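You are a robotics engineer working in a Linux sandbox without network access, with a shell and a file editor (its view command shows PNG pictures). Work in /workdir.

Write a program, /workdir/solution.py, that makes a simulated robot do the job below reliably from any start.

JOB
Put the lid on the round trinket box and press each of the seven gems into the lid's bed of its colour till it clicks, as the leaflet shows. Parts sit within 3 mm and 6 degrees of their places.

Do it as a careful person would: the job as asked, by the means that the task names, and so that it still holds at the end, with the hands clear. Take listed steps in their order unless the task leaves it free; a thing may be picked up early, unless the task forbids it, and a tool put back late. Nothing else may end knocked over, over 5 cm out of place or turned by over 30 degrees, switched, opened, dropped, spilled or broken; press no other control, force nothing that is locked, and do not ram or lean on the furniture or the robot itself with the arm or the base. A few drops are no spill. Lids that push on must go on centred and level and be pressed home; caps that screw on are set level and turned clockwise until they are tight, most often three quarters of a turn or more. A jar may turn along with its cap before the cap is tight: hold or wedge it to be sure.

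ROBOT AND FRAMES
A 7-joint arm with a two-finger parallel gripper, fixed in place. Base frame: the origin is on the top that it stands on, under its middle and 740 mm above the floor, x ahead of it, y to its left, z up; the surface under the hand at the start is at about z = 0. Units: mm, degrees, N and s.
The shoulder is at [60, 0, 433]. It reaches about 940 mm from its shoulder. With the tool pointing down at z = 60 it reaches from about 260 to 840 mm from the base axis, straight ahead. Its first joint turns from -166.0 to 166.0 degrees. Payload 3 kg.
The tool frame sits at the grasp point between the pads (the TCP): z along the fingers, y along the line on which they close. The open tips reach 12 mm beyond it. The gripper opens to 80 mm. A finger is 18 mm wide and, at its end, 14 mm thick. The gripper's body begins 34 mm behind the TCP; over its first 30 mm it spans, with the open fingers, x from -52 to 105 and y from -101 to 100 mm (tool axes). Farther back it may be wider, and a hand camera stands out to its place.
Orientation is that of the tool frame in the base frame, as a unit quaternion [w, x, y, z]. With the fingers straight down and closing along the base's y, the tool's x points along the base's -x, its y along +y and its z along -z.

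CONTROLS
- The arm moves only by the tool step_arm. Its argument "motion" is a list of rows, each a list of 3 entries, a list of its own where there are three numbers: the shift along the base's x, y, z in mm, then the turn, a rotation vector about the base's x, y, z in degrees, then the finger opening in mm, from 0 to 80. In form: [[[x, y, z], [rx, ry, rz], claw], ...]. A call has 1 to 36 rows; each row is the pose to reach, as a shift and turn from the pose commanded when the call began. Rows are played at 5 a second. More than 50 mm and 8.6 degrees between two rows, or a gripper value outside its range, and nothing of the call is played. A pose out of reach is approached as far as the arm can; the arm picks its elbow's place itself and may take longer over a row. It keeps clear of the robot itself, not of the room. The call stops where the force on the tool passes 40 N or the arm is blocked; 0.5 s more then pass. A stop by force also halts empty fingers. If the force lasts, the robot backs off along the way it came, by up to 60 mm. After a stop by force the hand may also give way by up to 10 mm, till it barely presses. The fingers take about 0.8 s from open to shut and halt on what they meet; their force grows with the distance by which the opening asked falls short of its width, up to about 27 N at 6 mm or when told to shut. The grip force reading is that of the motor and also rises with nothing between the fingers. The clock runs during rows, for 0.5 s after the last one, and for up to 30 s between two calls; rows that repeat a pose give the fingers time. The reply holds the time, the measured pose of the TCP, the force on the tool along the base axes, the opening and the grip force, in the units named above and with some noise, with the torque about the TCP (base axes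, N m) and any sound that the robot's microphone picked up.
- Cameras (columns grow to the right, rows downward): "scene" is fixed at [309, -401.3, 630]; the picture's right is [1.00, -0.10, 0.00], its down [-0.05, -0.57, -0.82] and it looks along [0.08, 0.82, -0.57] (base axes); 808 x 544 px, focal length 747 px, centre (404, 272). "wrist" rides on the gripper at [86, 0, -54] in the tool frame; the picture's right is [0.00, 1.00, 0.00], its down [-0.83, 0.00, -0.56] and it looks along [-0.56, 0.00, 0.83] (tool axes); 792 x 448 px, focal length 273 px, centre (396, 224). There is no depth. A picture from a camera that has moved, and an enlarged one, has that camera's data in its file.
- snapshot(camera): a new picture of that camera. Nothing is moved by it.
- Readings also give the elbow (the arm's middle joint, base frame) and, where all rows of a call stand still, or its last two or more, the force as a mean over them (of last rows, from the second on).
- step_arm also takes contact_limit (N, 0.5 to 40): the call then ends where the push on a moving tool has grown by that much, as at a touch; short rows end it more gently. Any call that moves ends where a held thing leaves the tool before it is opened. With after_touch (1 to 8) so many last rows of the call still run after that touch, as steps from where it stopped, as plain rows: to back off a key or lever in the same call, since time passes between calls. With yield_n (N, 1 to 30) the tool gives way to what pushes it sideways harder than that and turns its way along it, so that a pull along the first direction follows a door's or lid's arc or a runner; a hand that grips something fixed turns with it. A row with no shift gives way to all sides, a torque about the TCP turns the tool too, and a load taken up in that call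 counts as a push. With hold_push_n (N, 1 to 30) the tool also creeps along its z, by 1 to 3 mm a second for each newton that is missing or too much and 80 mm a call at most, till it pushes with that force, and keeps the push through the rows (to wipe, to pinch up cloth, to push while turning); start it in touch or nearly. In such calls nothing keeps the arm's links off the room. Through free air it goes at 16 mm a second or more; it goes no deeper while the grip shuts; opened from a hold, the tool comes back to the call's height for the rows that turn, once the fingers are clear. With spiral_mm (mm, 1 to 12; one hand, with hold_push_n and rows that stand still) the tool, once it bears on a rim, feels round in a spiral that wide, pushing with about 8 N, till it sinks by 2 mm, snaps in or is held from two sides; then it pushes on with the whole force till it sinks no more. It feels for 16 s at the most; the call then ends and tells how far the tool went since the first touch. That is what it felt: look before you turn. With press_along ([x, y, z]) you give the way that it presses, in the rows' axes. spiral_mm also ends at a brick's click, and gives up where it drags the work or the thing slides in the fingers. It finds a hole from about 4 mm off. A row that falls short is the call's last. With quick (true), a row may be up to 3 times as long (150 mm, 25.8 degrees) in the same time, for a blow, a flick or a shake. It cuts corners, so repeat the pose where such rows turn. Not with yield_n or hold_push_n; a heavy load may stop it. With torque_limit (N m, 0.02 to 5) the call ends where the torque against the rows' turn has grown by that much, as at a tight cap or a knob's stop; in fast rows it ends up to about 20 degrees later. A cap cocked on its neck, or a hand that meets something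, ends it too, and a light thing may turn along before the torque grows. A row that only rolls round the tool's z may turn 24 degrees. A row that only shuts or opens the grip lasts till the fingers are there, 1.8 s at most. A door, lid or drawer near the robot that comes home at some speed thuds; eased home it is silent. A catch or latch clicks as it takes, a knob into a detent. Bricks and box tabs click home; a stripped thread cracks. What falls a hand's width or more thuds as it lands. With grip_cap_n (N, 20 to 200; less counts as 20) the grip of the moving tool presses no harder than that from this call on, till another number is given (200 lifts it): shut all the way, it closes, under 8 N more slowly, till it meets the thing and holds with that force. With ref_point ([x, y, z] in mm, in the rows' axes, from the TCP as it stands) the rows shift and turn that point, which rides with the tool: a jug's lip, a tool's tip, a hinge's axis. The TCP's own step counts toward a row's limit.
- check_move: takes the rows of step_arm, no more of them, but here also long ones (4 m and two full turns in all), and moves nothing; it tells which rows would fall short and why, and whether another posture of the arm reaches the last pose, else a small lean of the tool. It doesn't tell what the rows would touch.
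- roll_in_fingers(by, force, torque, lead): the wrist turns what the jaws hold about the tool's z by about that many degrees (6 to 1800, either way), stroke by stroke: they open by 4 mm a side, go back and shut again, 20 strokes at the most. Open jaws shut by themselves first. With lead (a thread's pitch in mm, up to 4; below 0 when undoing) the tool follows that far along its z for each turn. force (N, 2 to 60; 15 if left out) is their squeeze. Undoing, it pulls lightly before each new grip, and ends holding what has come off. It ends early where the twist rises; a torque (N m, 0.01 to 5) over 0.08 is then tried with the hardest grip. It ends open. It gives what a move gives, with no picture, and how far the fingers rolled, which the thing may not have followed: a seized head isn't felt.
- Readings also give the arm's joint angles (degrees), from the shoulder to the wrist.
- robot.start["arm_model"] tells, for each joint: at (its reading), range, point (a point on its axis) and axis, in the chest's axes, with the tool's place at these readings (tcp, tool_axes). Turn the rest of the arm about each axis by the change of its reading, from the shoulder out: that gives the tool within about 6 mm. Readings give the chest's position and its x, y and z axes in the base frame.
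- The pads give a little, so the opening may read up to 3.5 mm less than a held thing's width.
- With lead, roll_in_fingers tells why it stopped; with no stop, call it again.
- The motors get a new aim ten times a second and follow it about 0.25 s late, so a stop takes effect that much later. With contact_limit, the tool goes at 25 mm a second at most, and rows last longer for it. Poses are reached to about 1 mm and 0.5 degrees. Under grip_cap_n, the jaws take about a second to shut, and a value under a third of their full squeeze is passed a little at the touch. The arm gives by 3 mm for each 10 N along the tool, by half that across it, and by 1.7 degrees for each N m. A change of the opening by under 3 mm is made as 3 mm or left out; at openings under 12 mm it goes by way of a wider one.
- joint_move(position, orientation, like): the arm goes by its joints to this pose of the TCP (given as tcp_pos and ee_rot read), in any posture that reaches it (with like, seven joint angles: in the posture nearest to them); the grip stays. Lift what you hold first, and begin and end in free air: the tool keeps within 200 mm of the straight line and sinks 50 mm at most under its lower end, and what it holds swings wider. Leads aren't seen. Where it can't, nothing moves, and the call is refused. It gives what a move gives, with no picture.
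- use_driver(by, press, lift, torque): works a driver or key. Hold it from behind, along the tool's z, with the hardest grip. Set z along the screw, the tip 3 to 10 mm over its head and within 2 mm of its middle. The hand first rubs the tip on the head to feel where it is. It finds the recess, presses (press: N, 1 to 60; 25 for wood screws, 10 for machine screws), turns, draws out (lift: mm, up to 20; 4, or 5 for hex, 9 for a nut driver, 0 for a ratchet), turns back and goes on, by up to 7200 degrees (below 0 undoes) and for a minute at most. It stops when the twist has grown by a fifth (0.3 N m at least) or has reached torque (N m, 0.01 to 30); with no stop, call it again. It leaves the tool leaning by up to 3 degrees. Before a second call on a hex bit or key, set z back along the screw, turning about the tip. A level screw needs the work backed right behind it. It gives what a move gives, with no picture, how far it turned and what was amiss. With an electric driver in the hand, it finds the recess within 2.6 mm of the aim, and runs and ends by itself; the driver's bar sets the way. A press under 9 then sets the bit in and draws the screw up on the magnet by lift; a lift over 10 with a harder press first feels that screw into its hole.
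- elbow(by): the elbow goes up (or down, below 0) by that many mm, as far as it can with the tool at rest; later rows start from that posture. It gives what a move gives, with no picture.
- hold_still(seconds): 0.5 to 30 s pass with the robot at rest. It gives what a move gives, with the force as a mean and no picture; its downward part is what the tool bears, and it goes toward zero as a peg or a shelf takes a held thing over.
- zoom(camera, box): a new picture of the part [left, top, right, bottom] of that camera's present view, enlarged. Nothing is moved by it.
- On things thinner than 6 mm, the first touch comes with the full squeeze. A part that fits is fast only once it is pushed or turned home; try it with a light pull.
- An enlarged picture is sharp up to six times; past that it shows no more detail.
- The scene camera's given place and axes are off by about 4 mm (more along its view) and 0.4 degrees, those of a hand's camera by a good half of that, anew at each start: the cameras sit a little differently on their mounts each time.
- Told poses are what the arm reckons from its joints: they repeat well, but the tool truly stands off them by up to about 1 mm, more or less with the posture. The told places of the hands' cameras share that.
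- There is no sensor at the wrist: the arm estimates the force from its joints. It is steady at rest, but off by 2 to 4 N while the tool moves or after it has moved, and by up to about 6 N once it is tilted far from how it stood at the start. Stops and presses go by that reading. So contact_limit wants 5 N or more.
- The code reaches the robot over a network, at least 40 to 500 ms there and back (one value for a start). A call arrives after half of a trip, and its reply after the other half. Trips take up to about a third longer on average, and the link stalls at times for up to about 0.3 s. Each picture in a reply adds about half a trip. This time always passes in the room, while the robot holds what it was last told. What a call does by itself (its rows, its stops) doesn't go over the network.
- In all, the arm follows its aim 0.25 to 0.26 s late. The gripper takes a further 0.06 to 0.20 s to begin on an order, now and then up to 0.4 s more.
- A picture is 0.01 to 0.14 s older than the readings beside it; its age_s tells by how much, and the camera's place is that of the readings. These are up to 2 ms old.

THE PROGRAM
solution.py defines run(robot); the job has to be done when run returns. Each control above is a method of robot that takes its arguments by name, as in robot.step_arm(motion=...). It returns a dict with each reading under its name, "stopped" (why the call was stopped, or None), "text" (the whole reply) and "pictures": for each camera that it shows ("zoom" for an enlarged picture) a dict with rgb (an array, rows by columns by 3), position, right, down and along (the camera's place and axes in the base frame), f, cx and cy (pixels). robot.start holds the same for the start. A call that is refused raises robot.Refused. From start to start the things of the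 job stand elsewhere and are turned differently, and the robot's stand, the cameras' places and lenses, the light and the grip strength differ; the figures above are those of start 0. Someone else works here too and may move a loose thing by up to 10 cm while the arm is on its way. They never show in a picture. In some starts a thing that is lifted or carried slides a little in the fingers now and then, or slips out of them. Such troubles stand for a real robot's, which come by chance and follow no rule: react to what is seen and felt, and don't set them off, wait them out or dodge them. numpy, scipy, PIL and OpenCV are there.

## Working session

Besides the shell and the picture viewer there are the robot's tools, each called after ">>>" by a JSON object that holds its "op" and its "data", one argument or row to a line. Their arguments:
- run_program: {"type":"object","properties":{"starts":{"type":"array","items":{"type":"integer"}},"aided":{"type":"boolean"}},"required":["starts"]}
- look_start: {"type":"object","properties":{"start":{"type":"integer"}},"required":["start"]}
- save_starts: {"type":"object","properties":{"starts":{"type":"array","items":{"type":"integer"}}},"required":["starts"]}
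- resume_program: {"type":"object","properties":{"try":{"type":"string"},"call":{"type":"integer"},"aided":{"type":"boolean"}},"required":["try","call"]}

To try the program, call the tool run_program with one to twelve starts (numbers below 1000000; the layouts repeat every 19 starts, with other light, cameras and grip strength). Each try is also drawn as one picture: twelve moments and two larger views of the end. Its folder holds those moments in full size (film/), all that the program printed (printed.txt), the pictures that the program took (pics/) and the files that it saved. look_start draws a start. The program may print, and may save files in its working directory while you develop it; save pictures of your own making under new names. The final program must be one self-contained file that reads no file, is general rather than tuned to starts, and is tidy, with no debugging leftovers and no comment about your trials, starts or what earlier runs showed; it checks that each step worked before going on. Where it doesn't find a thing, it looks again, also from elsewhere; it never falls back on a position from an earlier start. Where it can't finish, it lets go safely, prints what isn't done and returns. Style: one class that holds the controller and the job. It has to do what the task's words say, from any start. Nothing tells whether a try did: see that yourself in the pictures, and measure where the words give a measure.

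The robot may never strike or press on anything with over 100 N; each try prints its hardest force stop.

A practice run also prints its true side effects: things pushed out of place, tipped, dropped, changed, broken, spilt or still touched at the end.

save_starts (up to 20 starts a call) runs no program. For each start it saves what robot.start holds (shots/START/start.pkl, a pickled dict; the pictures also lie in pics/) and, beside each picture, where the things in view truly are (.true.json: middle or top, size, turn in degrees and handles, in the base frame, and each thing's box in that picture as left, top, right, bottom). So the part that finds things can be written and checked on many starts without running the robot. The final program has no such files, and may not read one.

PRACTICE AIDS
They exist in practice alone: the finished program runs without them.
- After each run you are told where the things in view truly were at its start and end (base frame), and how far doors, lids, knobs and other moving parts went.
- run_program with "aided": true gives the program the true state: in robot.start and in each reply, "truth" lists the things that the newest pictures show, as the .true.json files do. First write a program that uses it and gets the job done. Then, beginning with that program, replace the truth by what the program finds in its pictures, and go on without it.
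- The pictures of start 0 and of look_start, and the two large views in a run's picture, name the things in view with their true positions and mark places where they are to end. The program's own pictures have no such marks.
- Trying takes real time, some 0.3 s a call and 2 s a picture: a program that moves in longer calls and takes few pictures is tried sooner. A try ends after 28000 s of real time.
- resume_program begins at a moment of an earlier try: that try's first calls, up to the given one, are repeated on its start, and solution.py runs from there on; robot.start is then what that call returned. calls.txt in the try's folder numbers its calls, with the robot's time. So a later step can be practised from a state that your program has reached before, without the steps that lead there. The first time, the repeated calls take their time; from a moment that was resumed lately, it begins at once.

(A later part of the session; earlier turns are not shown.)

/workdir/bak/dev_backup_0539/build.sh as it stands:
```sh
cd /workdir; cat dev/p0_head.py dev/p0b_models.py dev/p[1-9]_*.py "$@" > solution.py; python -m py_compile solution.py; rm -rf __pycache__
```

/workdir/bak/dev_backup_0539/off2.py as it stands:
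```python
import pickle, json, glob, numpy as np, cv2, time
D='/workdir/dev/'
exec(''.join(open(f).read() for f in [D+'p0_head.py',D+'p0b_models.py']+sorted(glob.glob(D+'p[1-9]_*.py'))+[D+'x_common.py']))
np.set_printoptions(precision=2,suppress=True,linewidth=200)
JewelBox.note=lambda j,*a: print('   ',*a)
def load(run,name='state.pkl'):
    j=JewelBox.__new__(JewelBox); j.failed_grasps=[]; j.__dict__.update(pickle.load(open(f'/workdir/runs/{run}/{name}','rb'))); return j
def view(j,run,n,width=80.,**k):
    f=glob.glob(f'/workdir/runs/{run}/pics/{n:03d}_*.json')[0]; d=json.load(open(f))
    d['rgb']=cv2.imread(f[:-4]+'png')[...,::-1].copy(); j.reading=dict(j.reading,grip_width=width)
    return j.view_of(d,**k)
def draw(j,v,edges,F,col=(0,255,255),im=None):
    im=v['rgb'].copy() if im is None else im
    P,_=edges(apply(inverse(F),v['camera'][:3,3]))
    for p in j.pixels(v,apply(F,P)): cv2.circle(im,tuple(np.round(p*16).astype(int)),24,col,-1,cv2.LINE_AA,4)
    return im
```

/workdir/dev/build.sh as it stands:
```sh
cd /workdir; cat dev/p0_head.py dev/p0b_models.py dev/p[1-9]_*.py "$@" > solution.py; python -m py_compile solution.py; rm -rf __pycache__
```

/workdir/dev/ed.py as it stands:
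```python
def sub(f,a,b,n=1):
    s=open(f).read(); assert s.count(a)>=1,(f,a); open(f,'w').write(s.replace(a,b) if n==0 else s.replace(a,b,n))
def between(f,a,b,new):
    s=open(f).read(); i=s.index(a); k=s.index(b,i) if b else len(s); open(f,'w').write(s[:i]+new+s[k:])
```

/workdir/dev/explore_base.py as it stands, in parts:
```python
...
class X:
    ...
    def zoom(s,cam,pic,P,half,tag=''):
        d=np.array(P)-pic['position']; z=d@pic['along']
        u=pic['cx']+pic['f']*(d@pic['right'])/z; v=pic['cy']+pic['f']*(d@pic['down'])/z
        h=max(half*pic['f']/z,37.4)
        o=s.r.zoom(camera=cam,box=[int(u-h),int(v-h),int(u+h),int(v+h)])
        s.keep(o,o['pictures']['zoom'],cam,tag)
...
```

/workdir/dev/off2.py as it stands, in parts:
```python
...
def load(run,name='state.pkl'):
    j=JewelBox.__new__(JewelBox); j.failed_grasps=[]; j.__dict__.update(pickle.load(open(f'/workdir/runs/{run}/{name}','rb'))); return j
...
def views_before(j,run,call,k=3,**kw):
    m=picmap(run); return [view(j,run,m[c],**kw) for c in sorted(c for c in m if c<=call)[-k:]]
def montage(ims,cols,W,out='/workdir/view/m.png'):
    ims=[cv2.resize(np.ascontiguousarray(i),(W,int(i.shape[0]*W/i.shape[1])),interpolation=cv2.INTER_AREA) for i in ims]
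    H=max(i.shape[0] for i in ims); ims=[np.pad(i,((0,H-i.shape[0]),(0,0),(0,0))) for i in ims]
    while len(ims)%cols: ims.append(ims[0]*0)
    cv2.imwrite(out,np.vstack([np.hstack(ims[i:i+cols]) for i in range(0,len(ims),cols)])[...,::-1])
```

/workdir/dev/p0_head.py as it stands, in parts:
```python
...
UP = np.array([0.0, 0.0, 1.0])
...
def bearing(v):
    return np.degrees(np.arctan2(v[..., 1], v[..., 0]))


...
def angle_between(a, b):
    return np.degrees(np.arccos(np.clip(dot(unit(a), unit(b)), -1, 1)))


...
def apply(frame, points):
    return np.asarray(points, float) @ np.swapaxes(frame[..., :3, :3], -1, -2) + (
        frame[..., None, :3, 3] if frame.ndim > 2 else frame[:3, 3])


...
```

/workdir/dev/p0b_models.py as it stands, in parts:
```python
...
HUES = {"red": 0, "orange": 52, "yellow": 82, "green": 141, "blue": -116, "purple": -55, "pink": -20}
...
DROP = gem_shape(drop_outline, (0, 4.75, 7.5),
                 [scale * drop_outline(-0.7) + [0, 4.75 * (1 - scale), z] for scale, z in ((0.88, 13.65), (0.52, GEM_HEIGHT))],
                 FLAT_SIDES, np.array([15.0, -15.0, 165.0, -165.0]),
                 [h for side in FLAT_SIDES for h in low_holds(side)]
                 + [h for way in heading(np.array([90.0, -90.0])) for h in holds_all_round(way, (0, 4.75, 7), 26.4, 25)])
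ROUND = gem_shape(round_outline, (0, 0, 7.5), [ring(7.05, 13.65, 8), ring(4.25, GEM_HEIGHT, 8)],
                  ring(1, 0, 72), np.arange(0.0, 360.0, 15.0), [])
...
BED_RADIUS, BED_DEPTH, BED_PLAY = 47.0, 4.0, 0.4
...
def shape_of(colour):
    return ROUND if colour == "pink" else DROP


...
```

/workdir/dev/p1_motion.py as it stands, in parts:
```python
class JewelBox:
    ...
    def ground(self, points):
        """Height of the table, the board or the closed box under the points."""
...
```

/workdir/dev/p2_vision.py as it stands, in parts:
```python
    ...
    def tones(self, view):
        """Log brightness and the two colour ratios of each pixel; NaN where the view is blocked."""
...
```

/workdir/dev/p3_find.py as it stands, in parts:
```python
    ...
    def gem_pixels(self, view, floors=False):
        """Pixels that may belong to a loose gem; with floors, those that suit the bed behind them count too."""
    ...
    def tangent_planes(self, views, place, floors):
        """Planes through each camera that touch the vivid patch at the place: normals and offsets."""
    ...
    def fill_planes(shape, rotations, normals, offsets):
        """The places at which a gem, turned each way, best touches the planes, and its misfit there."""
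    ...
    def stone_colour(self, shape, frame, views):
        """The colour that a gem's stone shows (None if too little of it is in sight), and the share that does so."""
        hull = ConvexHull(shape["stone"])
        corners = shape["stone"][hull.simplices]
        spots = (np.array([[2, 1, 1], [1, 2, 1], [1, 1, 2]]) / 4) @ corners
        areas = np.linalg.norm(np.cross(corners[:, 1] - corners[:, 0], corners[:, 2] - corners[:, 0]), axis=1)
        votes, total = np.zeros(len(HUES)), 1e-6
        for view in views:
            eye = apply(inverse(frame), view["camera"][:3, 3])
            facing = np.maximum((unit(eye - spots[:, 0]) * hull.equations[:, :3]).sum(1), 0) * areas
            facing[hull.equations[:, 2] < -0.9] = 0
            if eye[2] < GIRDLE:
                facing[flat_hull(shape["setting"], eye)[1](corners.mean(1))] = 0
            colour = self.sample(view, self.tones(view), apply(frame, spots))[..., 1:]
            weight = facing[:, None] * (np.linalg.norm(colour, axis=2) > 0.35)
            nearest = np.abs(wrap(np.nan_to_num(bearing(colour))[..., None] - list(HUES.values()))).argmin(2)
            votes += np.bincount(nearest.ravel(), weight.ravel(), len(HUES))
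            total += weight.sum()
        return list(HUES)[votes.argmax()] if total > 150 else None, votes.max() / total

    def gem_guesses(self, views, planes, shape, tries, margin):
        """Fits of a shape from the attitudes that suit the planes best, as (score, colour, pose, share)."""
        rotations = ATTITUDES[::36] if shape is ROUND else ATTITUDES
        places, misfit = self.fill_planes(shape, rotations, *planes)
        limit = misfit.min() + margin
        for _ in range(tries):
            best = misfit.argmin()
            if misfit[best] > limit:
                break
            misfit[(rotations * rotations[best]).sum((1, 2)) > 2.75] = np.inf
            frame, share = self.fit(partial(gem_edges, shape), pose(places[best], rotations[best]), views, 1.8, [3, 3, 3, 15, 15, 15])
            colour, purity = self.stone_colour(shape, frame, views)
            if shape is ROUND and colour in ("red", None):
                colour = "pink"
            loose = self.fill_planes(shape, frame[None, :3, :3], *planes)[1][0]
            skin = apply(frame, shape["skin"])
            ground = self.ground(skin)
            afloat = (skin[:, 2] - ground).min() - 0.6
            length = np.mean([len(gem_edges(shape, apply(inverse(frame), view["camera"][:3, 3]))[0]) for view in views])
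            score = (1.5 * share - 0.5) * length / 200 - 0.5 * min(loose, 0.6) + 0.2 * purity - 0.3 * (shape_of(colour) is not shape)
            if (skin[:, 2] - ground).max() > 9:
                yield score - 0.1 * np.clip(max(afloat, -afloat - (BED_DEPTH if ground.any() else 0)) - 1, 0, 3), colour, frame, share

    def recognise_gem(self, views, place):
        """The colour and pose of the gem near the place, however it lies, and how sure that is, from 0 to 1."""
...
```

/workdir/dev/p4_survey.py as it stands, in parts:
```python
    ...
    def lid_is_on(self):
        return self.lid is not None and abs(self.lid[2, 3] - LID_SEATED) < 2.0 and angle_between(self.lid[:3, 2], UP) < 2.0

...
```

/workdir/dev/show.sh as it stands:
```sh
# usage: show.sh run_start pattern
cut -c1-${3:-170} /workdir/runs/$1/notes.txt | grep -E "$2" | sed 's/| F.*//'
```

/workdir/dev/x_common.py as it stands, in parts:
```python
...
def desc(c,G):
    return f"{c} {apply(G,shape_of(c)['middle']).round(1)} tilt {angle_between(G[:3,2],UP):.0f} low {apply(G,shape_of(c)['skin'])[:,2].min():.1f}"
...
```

```bash
cd /workdir; sh dev/show.sh 029_start1 "." 150 | sed -n '/#125\]/,/#250\]/p' | head -24; grep "TRUTH red" runs/029_start1/log.txt; grep -E "^(13[0-9]|14[0-9]) " runs/029_start1/log.txt | cut -c1-170 | sed 's/{.*}//'
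```

```text
[224 #125] STOP [ 146. -706.  106.] ['stopped in row 4: the held thing left the tool; the commanded pose is now the measured one'] 
[240 #133] recognised False 0.0 1 3 [ 142. -705.   14.] purity False 
[264 #145] recognised yellow [ 126.7 -765.1   11.1] tilt 4 low 3.0 0.76 7 3 [ 128. -767.    9.] purity 0.99 
[289 #158] recognised yellow [ 126.8 -765.1   11.1] tilt 5 low 3.1 0.76 7 3 [ 127. -767.    9.] purity 0.99 
[314 #171] recognised yellow [ 126.7 -765.4   10.6] tilt 3 low 2.8 0.83 7 3 [ 125. -762.    9.] purity 1.0 
[352 #190] recognised yellow [ 126.8 -765.1   11.5] tilt 5 low 3.5 0.76 7 3 [ 129. -769.    9.] purity 0.98 
[376 #202] recognised yellow [ 126.9 -765.2   11.2] tilt 5 low 3.2 0.78 7 3 [ 129. -768.    9.] purity 0.99 
[413 #222] recognised None [ 233.5 -454.8   60.6] tilt 148 low 49.8 0.33 9 3 [ 232. -455.   67.] purity 1.0 
[439 #234] recognised yellow [ 126.8 -765.1   11.2] tilt 4 low 3.2 0.77 7 3 [ 128. -767.    9.] purity 0.99 
[465 #247] recognised yellow [ 127.  -765.2   11.1] tilt 4 low 3.1 0.76 7 3 [ 127. -767.    9.] purity 0.99 
[465 #247] == purple [ 136.7 -606.1   13.9] tilt 0 low 6.4 cost 23 room 3.1 width 16.5 sink 0.0 slant 7 roll 7 seats True 
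[470 #249] confirm_gem purple 0.92 [ 0.1 -0.2  0. ] 
[476 #252] took [-0.4  0.2  0.6] 
[479 #254] STOP [ 131. -606.  113.] ['stopped in row 4: the held thing left the tool; the commanded pose is now the measured one'] 
[494 #262] recognised purple [ 133.7 -600.2   13. ] tilt 90 low 6.5 0.9 6 3 [ 136. -606.   14.] purity 0.92 
[494 #262] == purple [ 133.7 -600.2   13. ] tilt 90 low 6.5 cost 265 room 1.7 width 24.8 sink 1.4 slant 0 roll 0 seats False 
[501 #265] confirm_gem purple 0.84 [-0.2 -0.2 -0. ] 
[506 #268] took [ 0.1 -0.  -1. ] 
[508 #269] put_down [ -11. -514.    0.] [0. 0.] 151 220 34.0 tilt 90 
[514 #271] set -0.2 
[527 #279] recognised purple [  -9.3 -513.5    6.9] tilt 90 low 0.4 0.93 6 3 [  -9. -514.    8.] purity 0.82 
[527 #279] == purple [  -9.3 -513.5    6.9] tilt 90 low 0.4 cost 189 room 1.6 width 24.8 sink 1.4 slant 20 roll 0 seats False 
[530 #281] confirm_gem purple 0.9 [0.1 0.3 0. ] 
[535 #284] took [ 0.2 -0.1  0.4] 
   TRUTH red teardrop gem [136.0, -716.0, 14.0] -109.0 0
   TRUTH red teardrop gem [135.0, -716.0, 14.0] -109.0 1
   TRUTH red teardrop gem [135.0, -716.0, 39.0] -109.0 1
   TRUTH red teardrop gem [127.0, -766.0, 8.0] 47.0 179
   TRUTH red teardrop gem [127.0, -766.0, 8.0] 47.0 180
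130 235.6 step_arm  -> [112.4, -682.5, 63.2] pol [-86, 685, 2, 0, 0] q [-91, 57, 6, 88, -9, 35, -42] w 80.
131 zoom
132 240.0 step_arm  -> [170.9, -728.9, 92.0] pol [-81, 737, -87, 0, 0] q [-75, 62, -8, 72, 10, 46, 37] w 80.
133 zoom
134 243.4 step_arm  -> [182.6, -684.0, 273.5] pol [-80, 695, -118, 0, 0] q [-65, 36, -18, 92, 13, 54, 66] w
135 zoom
136 247.2 step_arm  -> [130.1, -667.5, 260.3] pol [-84, 671, -34, 14, 4] q [-79, 41, -5, 82, 1, 72, -11] w
137 zoom
138 251.4 step_arm  -> [98.4, -717.8, 272.5] pol [-87, 719, 58, 0, 0] q [-95, 40, 11, 84, -8, 57, -99] w 
139 zoom
140 255.4 step_arm  -> [131.3, -758.4, 82.7] pol [-85, 762, 110, -14, 5] q [-92, 64, 10, 76, -29, 30, -1
141 zoom
142 260.0 step_arm  -> [106.5, -749.5, 77.4] pol [-86, 751, 2, -8, -9] q [-91, 63, 4, 75, 9, 34, -56] w 80
143 zoom
144 264.2 step_arm  -> [124.3, -771.4, 107.0] pol [-85, 774, -90, -9, 7] q [-67, 67, -25, 69, 21, 40, 39] w 
145 zoom
146 267.8 step_arm  -> [273.1, -631.6, 252.1] pol [-71, 667, -96, 12, -8] q [-60, 39, -18, 89, 24, 66, 36
147 zoom
148 271.0 step_arm  -> [183.1, -608.5, 260.8] pol [-79, 621, -34, 14, 6] q [-64, 33, -16, 96, 6, 67, -14] w 8
149 zoom
```

```bash
cd /workdir; cat > dev/t15.py <<'E'
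exec(open('/workdir/dev/off2.py').read())
run='029_start1'
j=load(run,'state_purple.pkl'); j=load(run,'state_red.pkl'); j.seated=['yellow','orange']
V=views_before(j,run,145); p=np.array([128,-767,9.])
pl=j.tangent_planes(V,p,False)
for sh in (DROP,ROUND):
    for s,c,F,share in j.gem_guesses(V,pl,sh,8,0.6): print(round(s,2),desc(c,F),round(share,2),round(j.fill_planes(sh,F[None,:3,:3],*pl)[1][0],2))
for v in V:
    t=j.tones(v); m=j.gem_pixels(v)>0; h=bearing(t[m][:,1:]); print(np.percentile(h,[5,25,50,75,95]).round(), np.percentile(np.linalg.norm(t[m][:,1:],axis=1),[5,50,95]))
montage([v['rgb'] for v in V],3,600)
E
python dev/t15.py
```

```text
0.44 None [ 126.5 -765.3    8.3] tilt 179 low 0.2 0.96 0.12
0.51 yellow [ 126.7 -765.1   11.1] tilt 4 low 3.0 0.76 0.15
0.44 None [ 126.5 -765.3    8.3] tilt 179 low 0.2 0.96 0.11
0.01 yellow [ 127.2 -764.6   10.2] tilt 65 low 0.0 0.44 0.58
0.09 orange [ 125.5 -766.8    9.3] tilt 111 low 0.8 0.56 0.6
0.51 yellow [ 126.7 -765.1   11. ] tilt 4 low 3.0 0.76 0.15
0.51 yellow [ 126.7 -765.1   11. ] tilt 4 low 3.0 0.76 0.15
0.44 None [ 126.5 -765.3    8.3] tilt 180 low 0.2 0.97 0.12
-0.29 yellow [ 132.9 -771.9   10.5] tilt 90 low 1.8 0.52 1.49
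-0.34 yellow [ 133.2 -765.8   10.6] tilt 74 low 0.8 0.42 1.52
-0.33 yellow [ 131.  -763.    12.7] tilt 32 low 1.9 0.43 1.56
-0.33 yellow [ 125.6 -770.9   11.1] tilt 9 low 2.6 0.51 1.55
0.21 pink [ 129.8 -768.5    8.2] tilt 180 low 0.2 0.77 1.56
0.19 pink [ 129.8 -768.5    8.3] tilt 180 low 0.2 0.73 1.56
0.19 pink [ 129.8 -768.5    8.2] tilt 179 low 0.2 0.75 1.56
-0.32 yellow [ 126.4 -764.7    9.6] tilt 108 low 1.2 0.47 1.63
[65. 70. 74. 75. 76.] [0.85 0.93 1.17]
[65. 69. 72. 73. 74.] [0.93 1.08 1.69]
[68. 72. 73. 74. 74.] [0.94 1.08 1.62]
```

View /workdir/view/m.png

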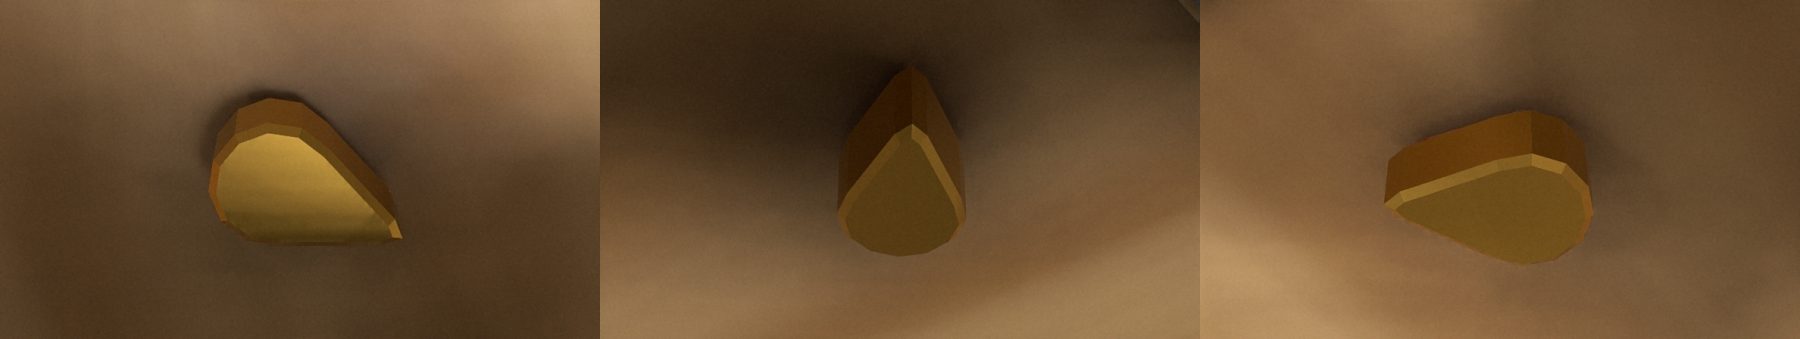

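```bash
cd /workdir; grep -B3 -A1 "TRUTH.*leaflet" runs/029_start0/log.txt | grep -v "TRUTH [^j]" | cut -c1-210 | tail -22; cat > dev/t17.py <<'E'
# regression of recognise_gem over recorded sightings
exec(open('/workdir/dev/off2.py').read())
import sys,re,os
JewelBox.note=lambda *a: None
part,parts=int(sys.argv[1]),int(sys.argv[2]); n=bad=0; margins=[]
for d in sorted(sum([glob.glob(f'/workdir/runs/{p}_start*') for p in sys.argv[3].split(',')],[]))[part::parts]:
    run=d.split('/')[-1]; truth={}; at={}; last=None; pend=[]
    for l in open(d+'/log.txt'):
        m=re.match(r'\s+TRUTH (?:round )?(\w+) (?:teardrop )?gem (\[.*\]) (\S+) (\S+)',l)
        if m: truth[m[1]]=(np.array(eval(m[2])),float(m[4]))
        elif l[0].isdigit(): at[int(l.split()[0])]=dict(truth)
    j=load(run,'state_yellow.pkl'); seen=set()
    if not j.lid_is_on(): j=load(run,'state_orange.pkl')
    for l in open(d+'/notes.txt'):
        m=re.match(r'\[\d+ #(\d+)\] recognised .* (\d) \[([^\]]*)\] purity',l)
        if not m: continue
        call,k,p=int(m[1]),int(m[2]),np.array(m[3].split(),float); T=at[call]
        c=min(T,key=lambda c:np.linalg.norm(T[c][0]-p)); near=np.linalg.norm(T[c][0]-p)<14
        key=(c,tuple(T[c][0]),near)
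        if key in seen and near: continue
        seen.add(key)
        j.seated=[q for q in T if T[q][0][2] in(64,86) and T[q][1]<4]
        if c in j.seated: near=False
        col,F,share=j.recognise_gem(views_before(j,run,call,k),p); n+=1
        if not near:
            if share>0.55 and min(np.linalg.norm(T[q][0]-apply(F,shape_of(col)['middle'])) for q in T)>5: print(run,call,'PHANTOM',desc(col,F),share); bad+=1
            continue
        if F is None or share<0.55 or abs(angle_between(F[:3,2],UP)-T[c][1])>10 or col not in(c,None) or np.linalg.norm(apply(F,shape_of(c)['middle'])-T[c][0])>5:
            bad+=1; print(run,call,c,T[c],'->',F is not None and desc(col,F),round(share,2),flush=True)
        elif T[c][1]>150: print(run,call,'ok upside down',c,col,round(share,2))
print(n,'sightings',bad,'bad')
E
python - <<'E'
import sys; sys.path.insert(0,'dev')
from ed import *
f='dev/p3_find.py'
sub(f,'''        return list(HUES)[votes.argmax()] if total > 150 else None, votes.max() / total
''','''        return (list(HUES)[votes.argmax()], votes.max() / total) if total > 150 else (None, 1.0)
''')
sub(f,"yield score - 0.1 * np.clip(max(afloat, -afloat - (BED_DEPTH if ground.any() else 0)) - 1, 0, 3), colour, frame, share",
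      "sunk = -afloat - (BED_DEPTH if ground.any() else 0)\n                yield score - 0.2 * np.clip(max(afloat, sunk) - 1, 0, 2), colour, frame, share")
E
(timeout 570 python dev/t17.py 0 2 029,026 > /tmp/a.txt 2>&1 &  timeout 570 python dev/t17.py 1 2 029,026 > /tmp/b.txt 2>&1; wait); cat /tmp/a.txt /tmp/b.txt
```

```text
1 1.6 step_arm {'motion': (5, [0.0, 0.0, 146.0], [0.0, 0.0, 0.0], 80.0)} -> [632.0, 226.1, 400.2] pol [22, 615, -67, 0, 0] q [22, 13, 0, 106, 0, 61, 22] w 80.0 F [-2.6, -1.8, 0.5]   
   TRUTH jewelled box leaflet [149.0, 505.0, 133.0] 38.0 0
--
364 707.0 step_arm {'motion': (21, [59.0, 239.0, 8.0], [4.0, -11.0, -138.0], 25.5)} -> [455.1, 556.6, 110.5] pol [55, 683, -120, -6, -6] q [72, 53, -18, 90, 10, 41, 73] w 24.3 F [-3.8, -1.4, -0.1]   
365 709.2 step_arm {'motion': (8, [7.0, 60.0, -53.0], [2.0, -4.0, -27.0], 25.5)} -> [461.8, 615.8, 56.5] pol [57, 735, -150, -7, -7] q [73, 71, -22, 66, 14, 50, 103] w 24.3 F [-3.4, -1.0, -1.6]   
366 zoom
   TRUTH jewelled box leaflet [148.0, 509.0, 133.0] 39.0 0
367 710.6 step_arm {'motion': (3, [3.0, -2.0, -20.0], [-0.0, -0.0, -0.0], 25.5)} -> [464.4, 614.2, 36.4] pol [57, 735, -150, -8, -7] q [72, 74, -21, 62, 14, 50, 104] w 24.3 F [-2.1, -1.2, 0.3]   
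   TRUTH jewelled box leaflet [147.0, 512.0, 133.0] 40.0 0
368 712.8 step_arm {'motion': (8, [2.0, -3.0, -19.0], [0.0, 0.0, 0.0], 25.5), 'contact_limit': 7} -> [466.7, 611.6, 17.4] pol [56, 734, -150, -7, -7] q [71, 77, -21, 60, 15, 49, 104] w 24.3 F [0.0, -2.3, 0.2]  
137 sightings 0 bad
026_start1 300 ok upside down pink pink 0.94
029_start1 145 ok upside down red None 0.96
140 sightings 0 bad
```

```bash
cd /workdir; cat > dev/x_t.py <<'E'
def run(robot):
    robot.zoom(camera='scene',box=[200,0,600,270])
    print(robot.hold_still(seconds=0.5)['elbow'])
E
sh dev/build.sh dev/x_common.py dev/x_t.py
```

```text
(no output)
```

>>> {"op": "resume_program", "data": {
  "try": "029_start0",
  "call": 368
}}

```text
start 0: the program ran to its end; ended at 714 s after 2 calls; force stops 0; side effects: none; picture: runs/030_start0/film.png
truly, at the start (base frame, mm): round trinket box middle [364.0, 350.0, 25.0], turned 45.0 degrees; trinket box lid middle [208.0, 197.0, 26.0], turned 50.0 degrees; red teardrop gem middle [375.0, 476.0, 9.0], turned 2.0 degrees; orange teardrop gem middle [554.0, 481.0, 14.0], turned 164.0 degrees; yellow teardrop gem middle [527.0, 528.0, 14.0], turned 165.0 degrees; green teardrop gem middle [440.0, 456.0, 14.0], turned 138.0 degrees; blue teardrop gem middle [543.0, 419.0, 14.0], turned -180.0 degrees; purple teardrop gem middle [386.0, 528.0, 8.0], turned 45.0 degrees; round pink gem middle [468.0, 612.0, 9.0], turned 42.0 degrees; gem board middle [491.0, 492.0, 3.0], turned 45.0 degrees
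truly, at the end (base frame, mm): round trinket box middle [364.0, 351.0, 25.0], turned 45.0 degrees; trinket box lid middle [363.0, 350.0, 63.0], turned 44.0 degrees; red teardrop gem middle [334.0, 381.0, 64.0], turned 44.0 degrees; orange teardrop gem middle [374.0, 393.0, 64.0], turned 44.0 degrees; yellow teardrop gem middle [406.0, 360.0, 64.0], turned 45.0 degrees; green teardrop gem middle [393.0, 320.0, 64.0], turned 44.0 degrees; blue teardrop gem middle [353.0, 308.0, 64.0], turned 44.0 degrees; purple teardrop gem middle [321.0, 341.0, 64.0], turned 44.0 degrees; round pink gem middle [468.0, 612.0, 9.0], turned 42.0 degrees; gem board middle [493.0, 491.0, 3.0], turned 45.0 degrees; pink t-shirt middle [494.0, 865.0, 26.0], its own corners (two of the hem, then the upper outer ends) [[486.0, 883.0, 1.0], [470.0, 818.0, 1.0], [460.0, 777.0, 5.0], [499.0, 964.0, 1.0]], the middle of its top edge [413.0, 783.0, 1.0], 24% lying open; jewelled box leaflet middle [147.0, 512.0, 133.0], turned 40.0 degrees
[191.8, 299.1, 431.1]
```

```bash
cd /workdir; python - <<'E'
exec(open('/workdir/dev/off2.py').read())
a=cv2.imread('runs/030_start0/film.png')[...,::-1]
z=cv2.imread(sorted(glob.glob('runs/030_start0/pics/*zoom.png'))[-1])[...,::-1]
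montage([z,a[600:,:640]],2,800)
E
```

```text
(no output)
```

View /workdir/view/m.png

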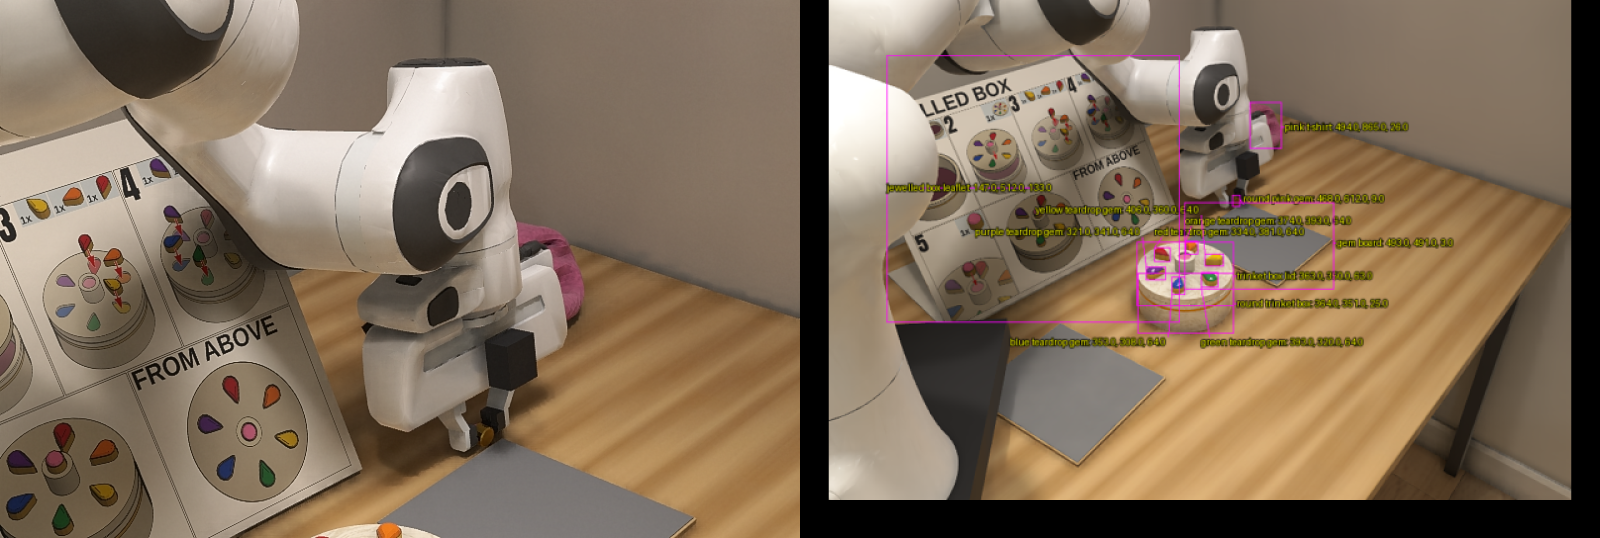

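```bash
cd /workdir; ls dev; wc -l dev/p*.py; cat dev/build.sh; cat dev/p0_head.py dev/p0b_models.py
```

```text
build.sh
ed.py
explore_base.py
layouts.py
mont.py
off.py
off2.py
old
p0_head.py
p0b_models.py
p1_motion.py
p2_vision.py
p3_find.py
p4_survey.py
p5_lid.py
p6_gems.py
p7_job.py
show.sh
sum.sh
t1.py
t10.py
t11.py
t12.py
t13.py
t14.py
t15.py
t16.py
t17.py
t2.py
t3.py
t4.py
t5.py
t6.py
t7.py
t8.py
t9.py
u.py
x_cfg.py
x_collect.py
x_common.py
x_drop.py
x_full.py
x_layouts.py
x_lie.py
x_peek.py
x_phys.py
x_t.py
x_touch.py
  136 dev/p0_head.py
  172 dev/p0b_models.py
  289 dev/p1_motion.py
  151 dev/p2_vision.py
  128 dev/p3_find.py
  129 dev/p4_survey.py
  147 dev/p5_lid.py
  322 dev/p6_gems.py
   61 dev/p7_job.py
 1535 total
cd /workdir; cat dev/p0_head.py dev/p0b_models.py dev/p[1-9]_*.py "$@" > solution.py; python -m py_compile solution.py; rm -rf __pycache__
"""Put the lid on the trinket box and press the seven gems into their beds.

Poses are 4 x 4 matrices in the base frame; lengths are in mm and angles in degrees.
"""
import itertools
from functools import partial

import cv2
import numpy as np
from scipy.spatial import ConvexHull
from scipy.spatial.transform import Rotation

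UP = np.array([0.0, 0.0, 1.0])


def unit(v):
    v = np.asarray(v, float)
    return v / np.maximum(np.linalg.norm(v, axis=-1, keepdims=True), 1e-9)


def dot(a, b):
    return (a * b).sum(-1)


def wrap(angle):
    return (angle + 180.0) % 360.0 - 180.0


def bearing(v):
    return np.degrees(np.arctan2(v[..., 1], v[..., 0]))


def heading(angle):
    a = np.radians(angle)
    return np.stack([np.cos(a), np.sin(a), np.zeros_like(a)], -1)


def angle_between(a, b):
    return np.degrees(np.arccos(np.clip(dot(unit(a), unit(b)), -1, 1)))


def turn(rotvec):
    return Rotation.from_rotvec(rotvec, degrees=True).as_matrix()


def rotvec_of(matrix):
    return Rotation.from_matrix(matrix[..., :3, :3]).as_rotvec(degrees=True)


def swing(a, b):
    """Rotation vector of the shortest turn from direction a to direction b."""
    return unit(np.cross(a, b)) * angle_between(a, b)[..., None]


def pose(position=(0, 0, 0), rotation=np.eye(3)):
    position, rotation = np.asarray(position, float), np.asarray(rotation)[..., :3, :3]
    out = np.zeros(np.broadcast_shapes(position.shape[:-1], rotation.shape[:-2]) + (4, 4))
    out[..., :3, :3], out[..., :3, 3], out[..., 3, 3] = rotation, position, 1.0
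    return out


def level_pose(x, y, z, yaw):
    return pose([x, y, z], turn(UP * yaw))


def shifted(frame, shift):
    return pose(frame[..., :3, 3] + shift, frame)


def nudged(frame, step):
    """The frame shifted by step[:3] and turned about its own origin by step[3:]."""
    return pose(frame[:3, 3] + step[:3], turn(step[3:]) @ frame[:3, :3])


def apply(frame, points):
    return np.asarray(points, float) @ np.swapaxes(frame[..., :3, :3], -1, -2) + (
        frame[..., None, :3, 3] if frame.ndim > 2 else frame[:3, 3])


def inverse(frame):
    return np.linalg.inv(frame)


def tool_axes(yaw, pitch=0.0, roll=0.0):
    """Fingers down and the hand camera toward yaw; a positive pitch lifts the camera."""
    angles = np.stack(np.broadcast_arrays(yaw, -np.asarray(pitch), 180.0 + np.asarray(roll)), -1)
    return Rotation.from_euler("ZYX", angles, degrees=True).as_matrix()


def grid(*axes):
    return np.stack(np.meshgrid(*axes, indexing="ij"), -1).reshape(-1, len(axes)).astype(float)


def ring(radius, z, count, phase=0.0):
    return radius * heading(phase + np.arange(count) * 360.0 / count) + UP * z


def at_height(outline, z):
    return np.c_[outline[:, :2], np.full(len(outline), float(z))]


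def along_edges(starts, ends, spacing):
    """Points spread along line segments, with the segments' directions."""
    counts = np.maximum(1, np.round(np.linalg.norm(ends - starts, axis=1) / spacing)).astype(int)
    index = np.repeat(np.arange(len(starts)), counts)
    share = np.concatenate([(np.arange(n) + 0.5) / n for n in counts])[:, None]
    return starts[index] + share * (ends - starts)[index], unit(ends - starts)[index]


def along_outline(outline, spacing):
    return along_edges(outline, np.roll(outline, -1, 0), spacing)


# The robot: shoulder axis, stand, and the hand as boxes (low corner, high corner) in the tool frame.
SHOULDER = np.array([60.0, 0.0, 433.0])
UPPER_ARM, FOREARM, FOREARM_KINK, WRIST_LINK, TOOL_LENGTH = 326.6, 392.8, 12.1, 88.0, 207.0
STAND = np.array([[-200, -130, 70], [146, 214, 100]], float)
FINGERTIP, PAD_GIVE = 12.0, 1.0
PADS = pose(UP * (FINGERTIP - 3))
FINGER_BOXES = np.array([[[-9, 0, -6], [9, 14, FINGERTIP]], [[-10.5, 5, -34], [10.5, 27, -6]]], float)
BODY_BOXES = np.array([[[-32, -103, -126], [32, 103, -34]], [[68, -17, -80], [105, 17, -34]],
                       [[32, -10, -100], [90, 10, -60]], [[-52, -19, -105], [-32, 19, -41]],
                       [[-80, -80, -280], [80, 80, -105]]], float)
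# The ways in which the hand may lean when it lets a gem go, as (pitch, roll).
LEANS = grid(np.arange(-20, 51, 5), np.arange(-12, 13, 6))


def hand_boxes(opening):
    """The four boxes of the fingers, then those of the hand's body."""
    right = FINGER_BOXES + [0, opening / 2, 0]
    return np.concatenate([right, np.sort(right * [1, -1, 1], axis=1), BODY_BOXES])


def gap_between(a, b):
    return np.linalg.norm((a - b)[:3, 3])


# Colours as (log red/green, log green/blue), with grey at the origin.
WOOD = np.array([0.19, 0.36])
HUES = {"red": 0, "orange": 52, "yellow": 82, "green": 141, "blue": -116, "purple": -55, "pink": -20}
ORDER = ["yellow", "orange", "red", "purple", "blue", "green", "pink"]


def drop_outline(margin):
    """A teardrop seen from above: the middle of its round end at the origin, its tip along +y."""
    corners = np.vstack([ring(8.5, 0, 12, 150)[:9], [[2.05, 15.87, 0], [0, 17.95, 0], [-2.05, 15.87, 0]]])
    normals = unit(np.cross(np.roll(corners, -1, 0) - corners, UP))
    before = np.roll(normals, 1, 0)
    return corners + margin * (normals + before) / (1 + (normals * before).sum(1, keepdims=True))


def round_outline(margin):
    return ring(8.5 + margin, 0, 16)


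def hold(closing, approach, point, depth, width, cost, sink=0.0):
    """A way to hold a thing: the tool's pose in its frame, with the fingertips so deep past a point."""
    axes = np.stack([np.cross(closing, approach), closing, approach], -1)
    return {"tool": pose(point + (depth - FINGERTIP) * approach, axes), "width": width, "cost": cost, "sink": sink, "seats": False}


def holds_all_round(closing, point, width, cost):
    """Holds on a gem's wall from all sides, or on its base and crown."""
    first = heading(0.0) if closing[2] else -UP
    return [hold(closing, turn(closing * lean) @ first, np.array(point), depth, width, cost + extra)
            for lean in range(0, 360, 10) for depth, extra in ((4.0, 0), (2.0, 8))]


def seating_holds(closing):
    """Holds from straight above that leave the setting's foot free to enter its bed."""
    return [dict(hold(closing, -UP, UP * height, 0.0, GEM_WIDTH, extra), seats=True) for height, extra in ((6.0, 0), (7.5, 25))]


def low_holds(side):
    """Holds on the two ends of a teardrop that lies on a flat side, with the fingertips on the ground."""
    along = np.cross(side, UP) * -np.sign(side[0])
    return [hold(way * along, turn(unit(np.cross(UP, side)) * lean) @ side,
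                 3.9 * along + (7.3 - 9 * abs(np.sin(np.radians(lean)))) * side + (6 - 0.2 * lean) * UP, 0.0, 24.8, 25, 1.4)
            for way in (1, -1) for lean in range(-20, 21, 5)]


def gem_shape(outline, middle, facets, sides, closings, more_holds):
    """A gem is a coloured stone on a gold setting; its frame lies in the setting's base."""
    setting = np.vstack([outline(-1.0), at_height(outline(0), 1.0), at_height(outline(0), GIRDLE)])
    stone = np.vstack([at_height(outline(-0.7), GIRDLE)] + facets)
    wall = along_outline(outline(0), 4)[0]
    holds = more_holds + [h for way in (UP, -UP) for h in holds_all_round(way, (0, 0.4 * middle[1], GEM_HEIGHT / 2), GEM_HEIGHT, 5)]
    holds += [h for way in heading(closings) for h in seating_holds(way) + holds_all_round(way, (0, 0, 7), GEM_WIDTH, 0)]
    return {"outline": outline, "middle": np.array(middle), "setting": setting, "stone": stone, "sides": sides, "holds": holds,
            "skin": np.vstack([setting, stone, at_height(wall, 1.0), at_height(wall, GIRDLE)])}


GIRDLE, GEM_HEIGHT, GEM_WIDTH = 11.0, 15.5, 16.5
FLAT_SIDES = heading(np.array([24.6, 155.4]))
DROP = gem_shape(drop_outline, (0, 4.75, 7.5),
                 [scale * drop_outline(-0.7) + [0, 4.75 * (1 - scale), z] for scale, z in ((0.88, 13.65), (0.52, GEM_HEIGHT))],
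                 FLAT_SIDES, np.array([15.0, -15.0, 165.0, -165.0]),
                 [h for side in FLAT_SIDES for h in low_holds(side)]
                 + [h for way in heading(np.array([90.0, -90.0])) for h in holds_all_round(way, (0, 4.75, 7), 26.4, 25)])
ROUND = gem_shape(round_outline, (0, 0, 7.5), [ring(7.05, 13.65, 8), ring(4.25, GEM_HEIGHT, 8)],
                  ring(1, 0, 72), np.arange(0.0, 360.0, 15.0), [])

# The lid's frame lies in the middle of its top face, with the red bed along +y.
LID_RADIUS, LID_HEIGHT, LID_SEATED = 66.0, 17.5, 60.5
KNOB_RADIUS, KNOB_HEIGHT = 14.0, 21.5
BED_RADIUS, BED_DEPTH, BED_PLAY = 47.0, 4.0, 0.4
BEDS = {name: level_pose(*(BED_RADIUS * heading(90.0 - 60 * i))[:2], -BED_DEPTH, 180.0 - 60 * i)
        for i, name in enumerate(["red", "orange", "yellow", "green", "blue", "purple"])}
BEDS["pink"] = pose(UP * (KNOB_HEIGHT - BED_DEPTH))
LID_HOLDS = [hold(way, turn(lean * way) @ -UP, (4.0 + lean / 6) * UP, 0.0, 2 * KNOB_RADIUS, lean / 6)
             for lean in (0, 12, 24) for way in ring(1, 0, 36)]
LID_BODY = np.vstack([ring(LID_RADIUS, z, 36) for z in (0, -LID_HEIGHT)])
BOX_RADII, BOX_HEIGHT = (57.65, 66.0), 50.0
BOARD = np.array([80.0, 90.0, 6.0])


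def board_border(margin, z):
    corners = at_height((BOARD + margin) * [[1, 1, 0], [-1, 1, 0], [-1, -1, 0], [1, -1, 0]], z)
    return along_outline(corners, 30)[0]


def leaflet_points(across, up):
    """Points on the leaning leaflet, whose frame lies in the middle of its lower edge."""
    spots = grid(across, up)
    return spots[:, :1] * [1, 0, 0] + spots[:, 1:] * unit([0, 158, 265])


# Points on the things that the hand has to keep clear of.
ROBOT_POINTS = np.vstack([grid(np.linspace(*STAND[:, 0], 30), np.linspace(*STAND[:, 1], 30), STAND[:, 2])]
                         + [ring(85, z, 24) + SHOULDER * [1, 1, 0] for z in range(110, 500, 25)])
BOX_POINTS = np.vstack([ring(BOX_RADII[1], z, 60) for z in (5, 20, 35, BOX_HEIGHT)] + [ring(r, BOX_HEIGHT, 24) for r in (20, 45)])
LID_POINTS = np.vstack([ring(r, 0, int(r)) for r in (22, 33, 44, 55, LID_RADIUS)] + [ring(LID_RADIUS, -10, 60)]
                       + [ring(KNOB_RADIUS, z, 16) for z in (10, KNOB_HEIGHT)])
LEAFLET_POINTS = np.vstack([leaflet_points(np.linspace(-210, 210, 71), np.arange(0, 40, 6)),
                            leaflet_points(np.linspace(-210, 210, 29), np.linspace(45, 310, 19))])

# What each thing looks like from afar: (kind of surface, points in its frame, weight).
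LOOKS = {
    "box": [("white", ring(62, BOX_HEIGHT, 16), 0.5), ("pink", np.vstack([ring(18, 6, 6), ring(4, 6, 2)]), 0.5)],
    "lid": [("white", np.vstack([ring(45, 0, 6), ring(62, 0, 6, 30)]), 0.3)]
           + [(name, apply(bed, [[0, 0 if name == "pink" else 2, 2]]), 0.1) for name, bed in BEDS.items()],
    "board": [("grey", board_border(-5, BOARD[2]), 0.6), ("wood", board_border(3, BOARD[2]), 0.4)],
    "leaflet": [("paper", leaflet_points(np.linspace(-203, 203, 9), [7, 60, 130]), 0.6),
                ("wood", leaflet_points(np.linspace(-203, 203, 9), [-7]), 0.25),
                ("wood", leaflet_points([-218, 218], [10, 50, 90]), 0.15)]}


def attitudes(count):
    """Rotations spread evenly: so many ways for the z axis, each with 36 turns about it."""
    k = grid(np.arange(count), np.arange(36))
    angles = np.c_[137.508 * k[:, 0], np.degrees(np.arccos(1 - 2 * k[:, 0] / (count - 1))), 10 * k[:, 1]]
    return Rotation.from_euler("ZYZ", angles, degrees=True).as_matrix()


ATTITUDES = attitudes(360)


def shape_of(colour):
    return ROUND if colour == "pink" else DROP


def flat_hull(points, eye):
    """Indices of the points that outline a convex body seen from the eye, and a test for its shadow."""
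    axes = turn(swing(UP, points.mean(0) - eye + 1e-6))

    def flat(p):
        local = (p - eye) @ axes
        return local[:, :2] / local[:, 2:]

    hull = ConvexHull(flat(points))
    return hull.vertices, lambda p: (flat(p) @ hull.equations[:, :2].T + hull.equations[:, 2]).max(1) < 0.001


def gem_edges(shape, eye):
    front, back = (shape["stone"], shape["setting"]) if eye[2] > GIRDLE else (shape["setting"], shape["stone"])
    order, hides = flat_hull(front, eye)
    near, far = along_outline(front[order], 0.8), along_outline(back[flat_hull(back, eye)[0]], 0.8)
    seen = ~hides(far[0])
    return np.vstack([near[0], far[0][seen]]), np.vstack([near[1], far[1][seen]])


def box_edges(eye):
    rims = [along_outline(ring(radius, BOX_HEIGHT, 120), 9) for radius in BOX_RADII]
    return [np.vstack(part) for part in zip(*rims)]


def seated_edges(colour, eye):
    """The edges of what shows of a gem that sits in its bed."""
    shape = shape_of(colour)
    return gem_edges(dict(shape, setting=np.maximum(shape["setting"], [-np.inf, -np.inf, BED_DEPTH])), eye)


def lid_edges(eye, seated):
    """The lid's far rim, the seated gems and the borders of the coloured floors of the empty beds."""
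    points, tangents = along_outline(ring(LID_RADIUS, 0, 120), 9)
    far = dot(points, eye - points) < 0
    parts = [(points[far], tangents[far])]
    behind_knob = flat_hull(np.vstack([ring(KNOB_RADIUS + 3, z, 12) for z in (0, KNOB_HEIGHT + 2)]), eye)[1]
    for name, bed in BEDS.items():
        if name in seated:
            points, tangents = seated_edges(name, apply(inverse(bed), eye))
            points, tangents = apply(bed, points[::2]), tangents[::2] @ bed[:3, :3].T
        else:
            points, tangents = along_outline(apply(bed, shape_of(name)["outline"](BED_PLAY)), 1.5)
            points = points + UP * BED_DEPTH * (dot(np.cross(tangents, UP), eye - points)[:, None] > 0)
        seen = ~behind_knob(points) | (name == "pink")
        parts.append((points[seen], tangents[seen]))
    return [np.vstack(part) for part in zip(*parts)]
```

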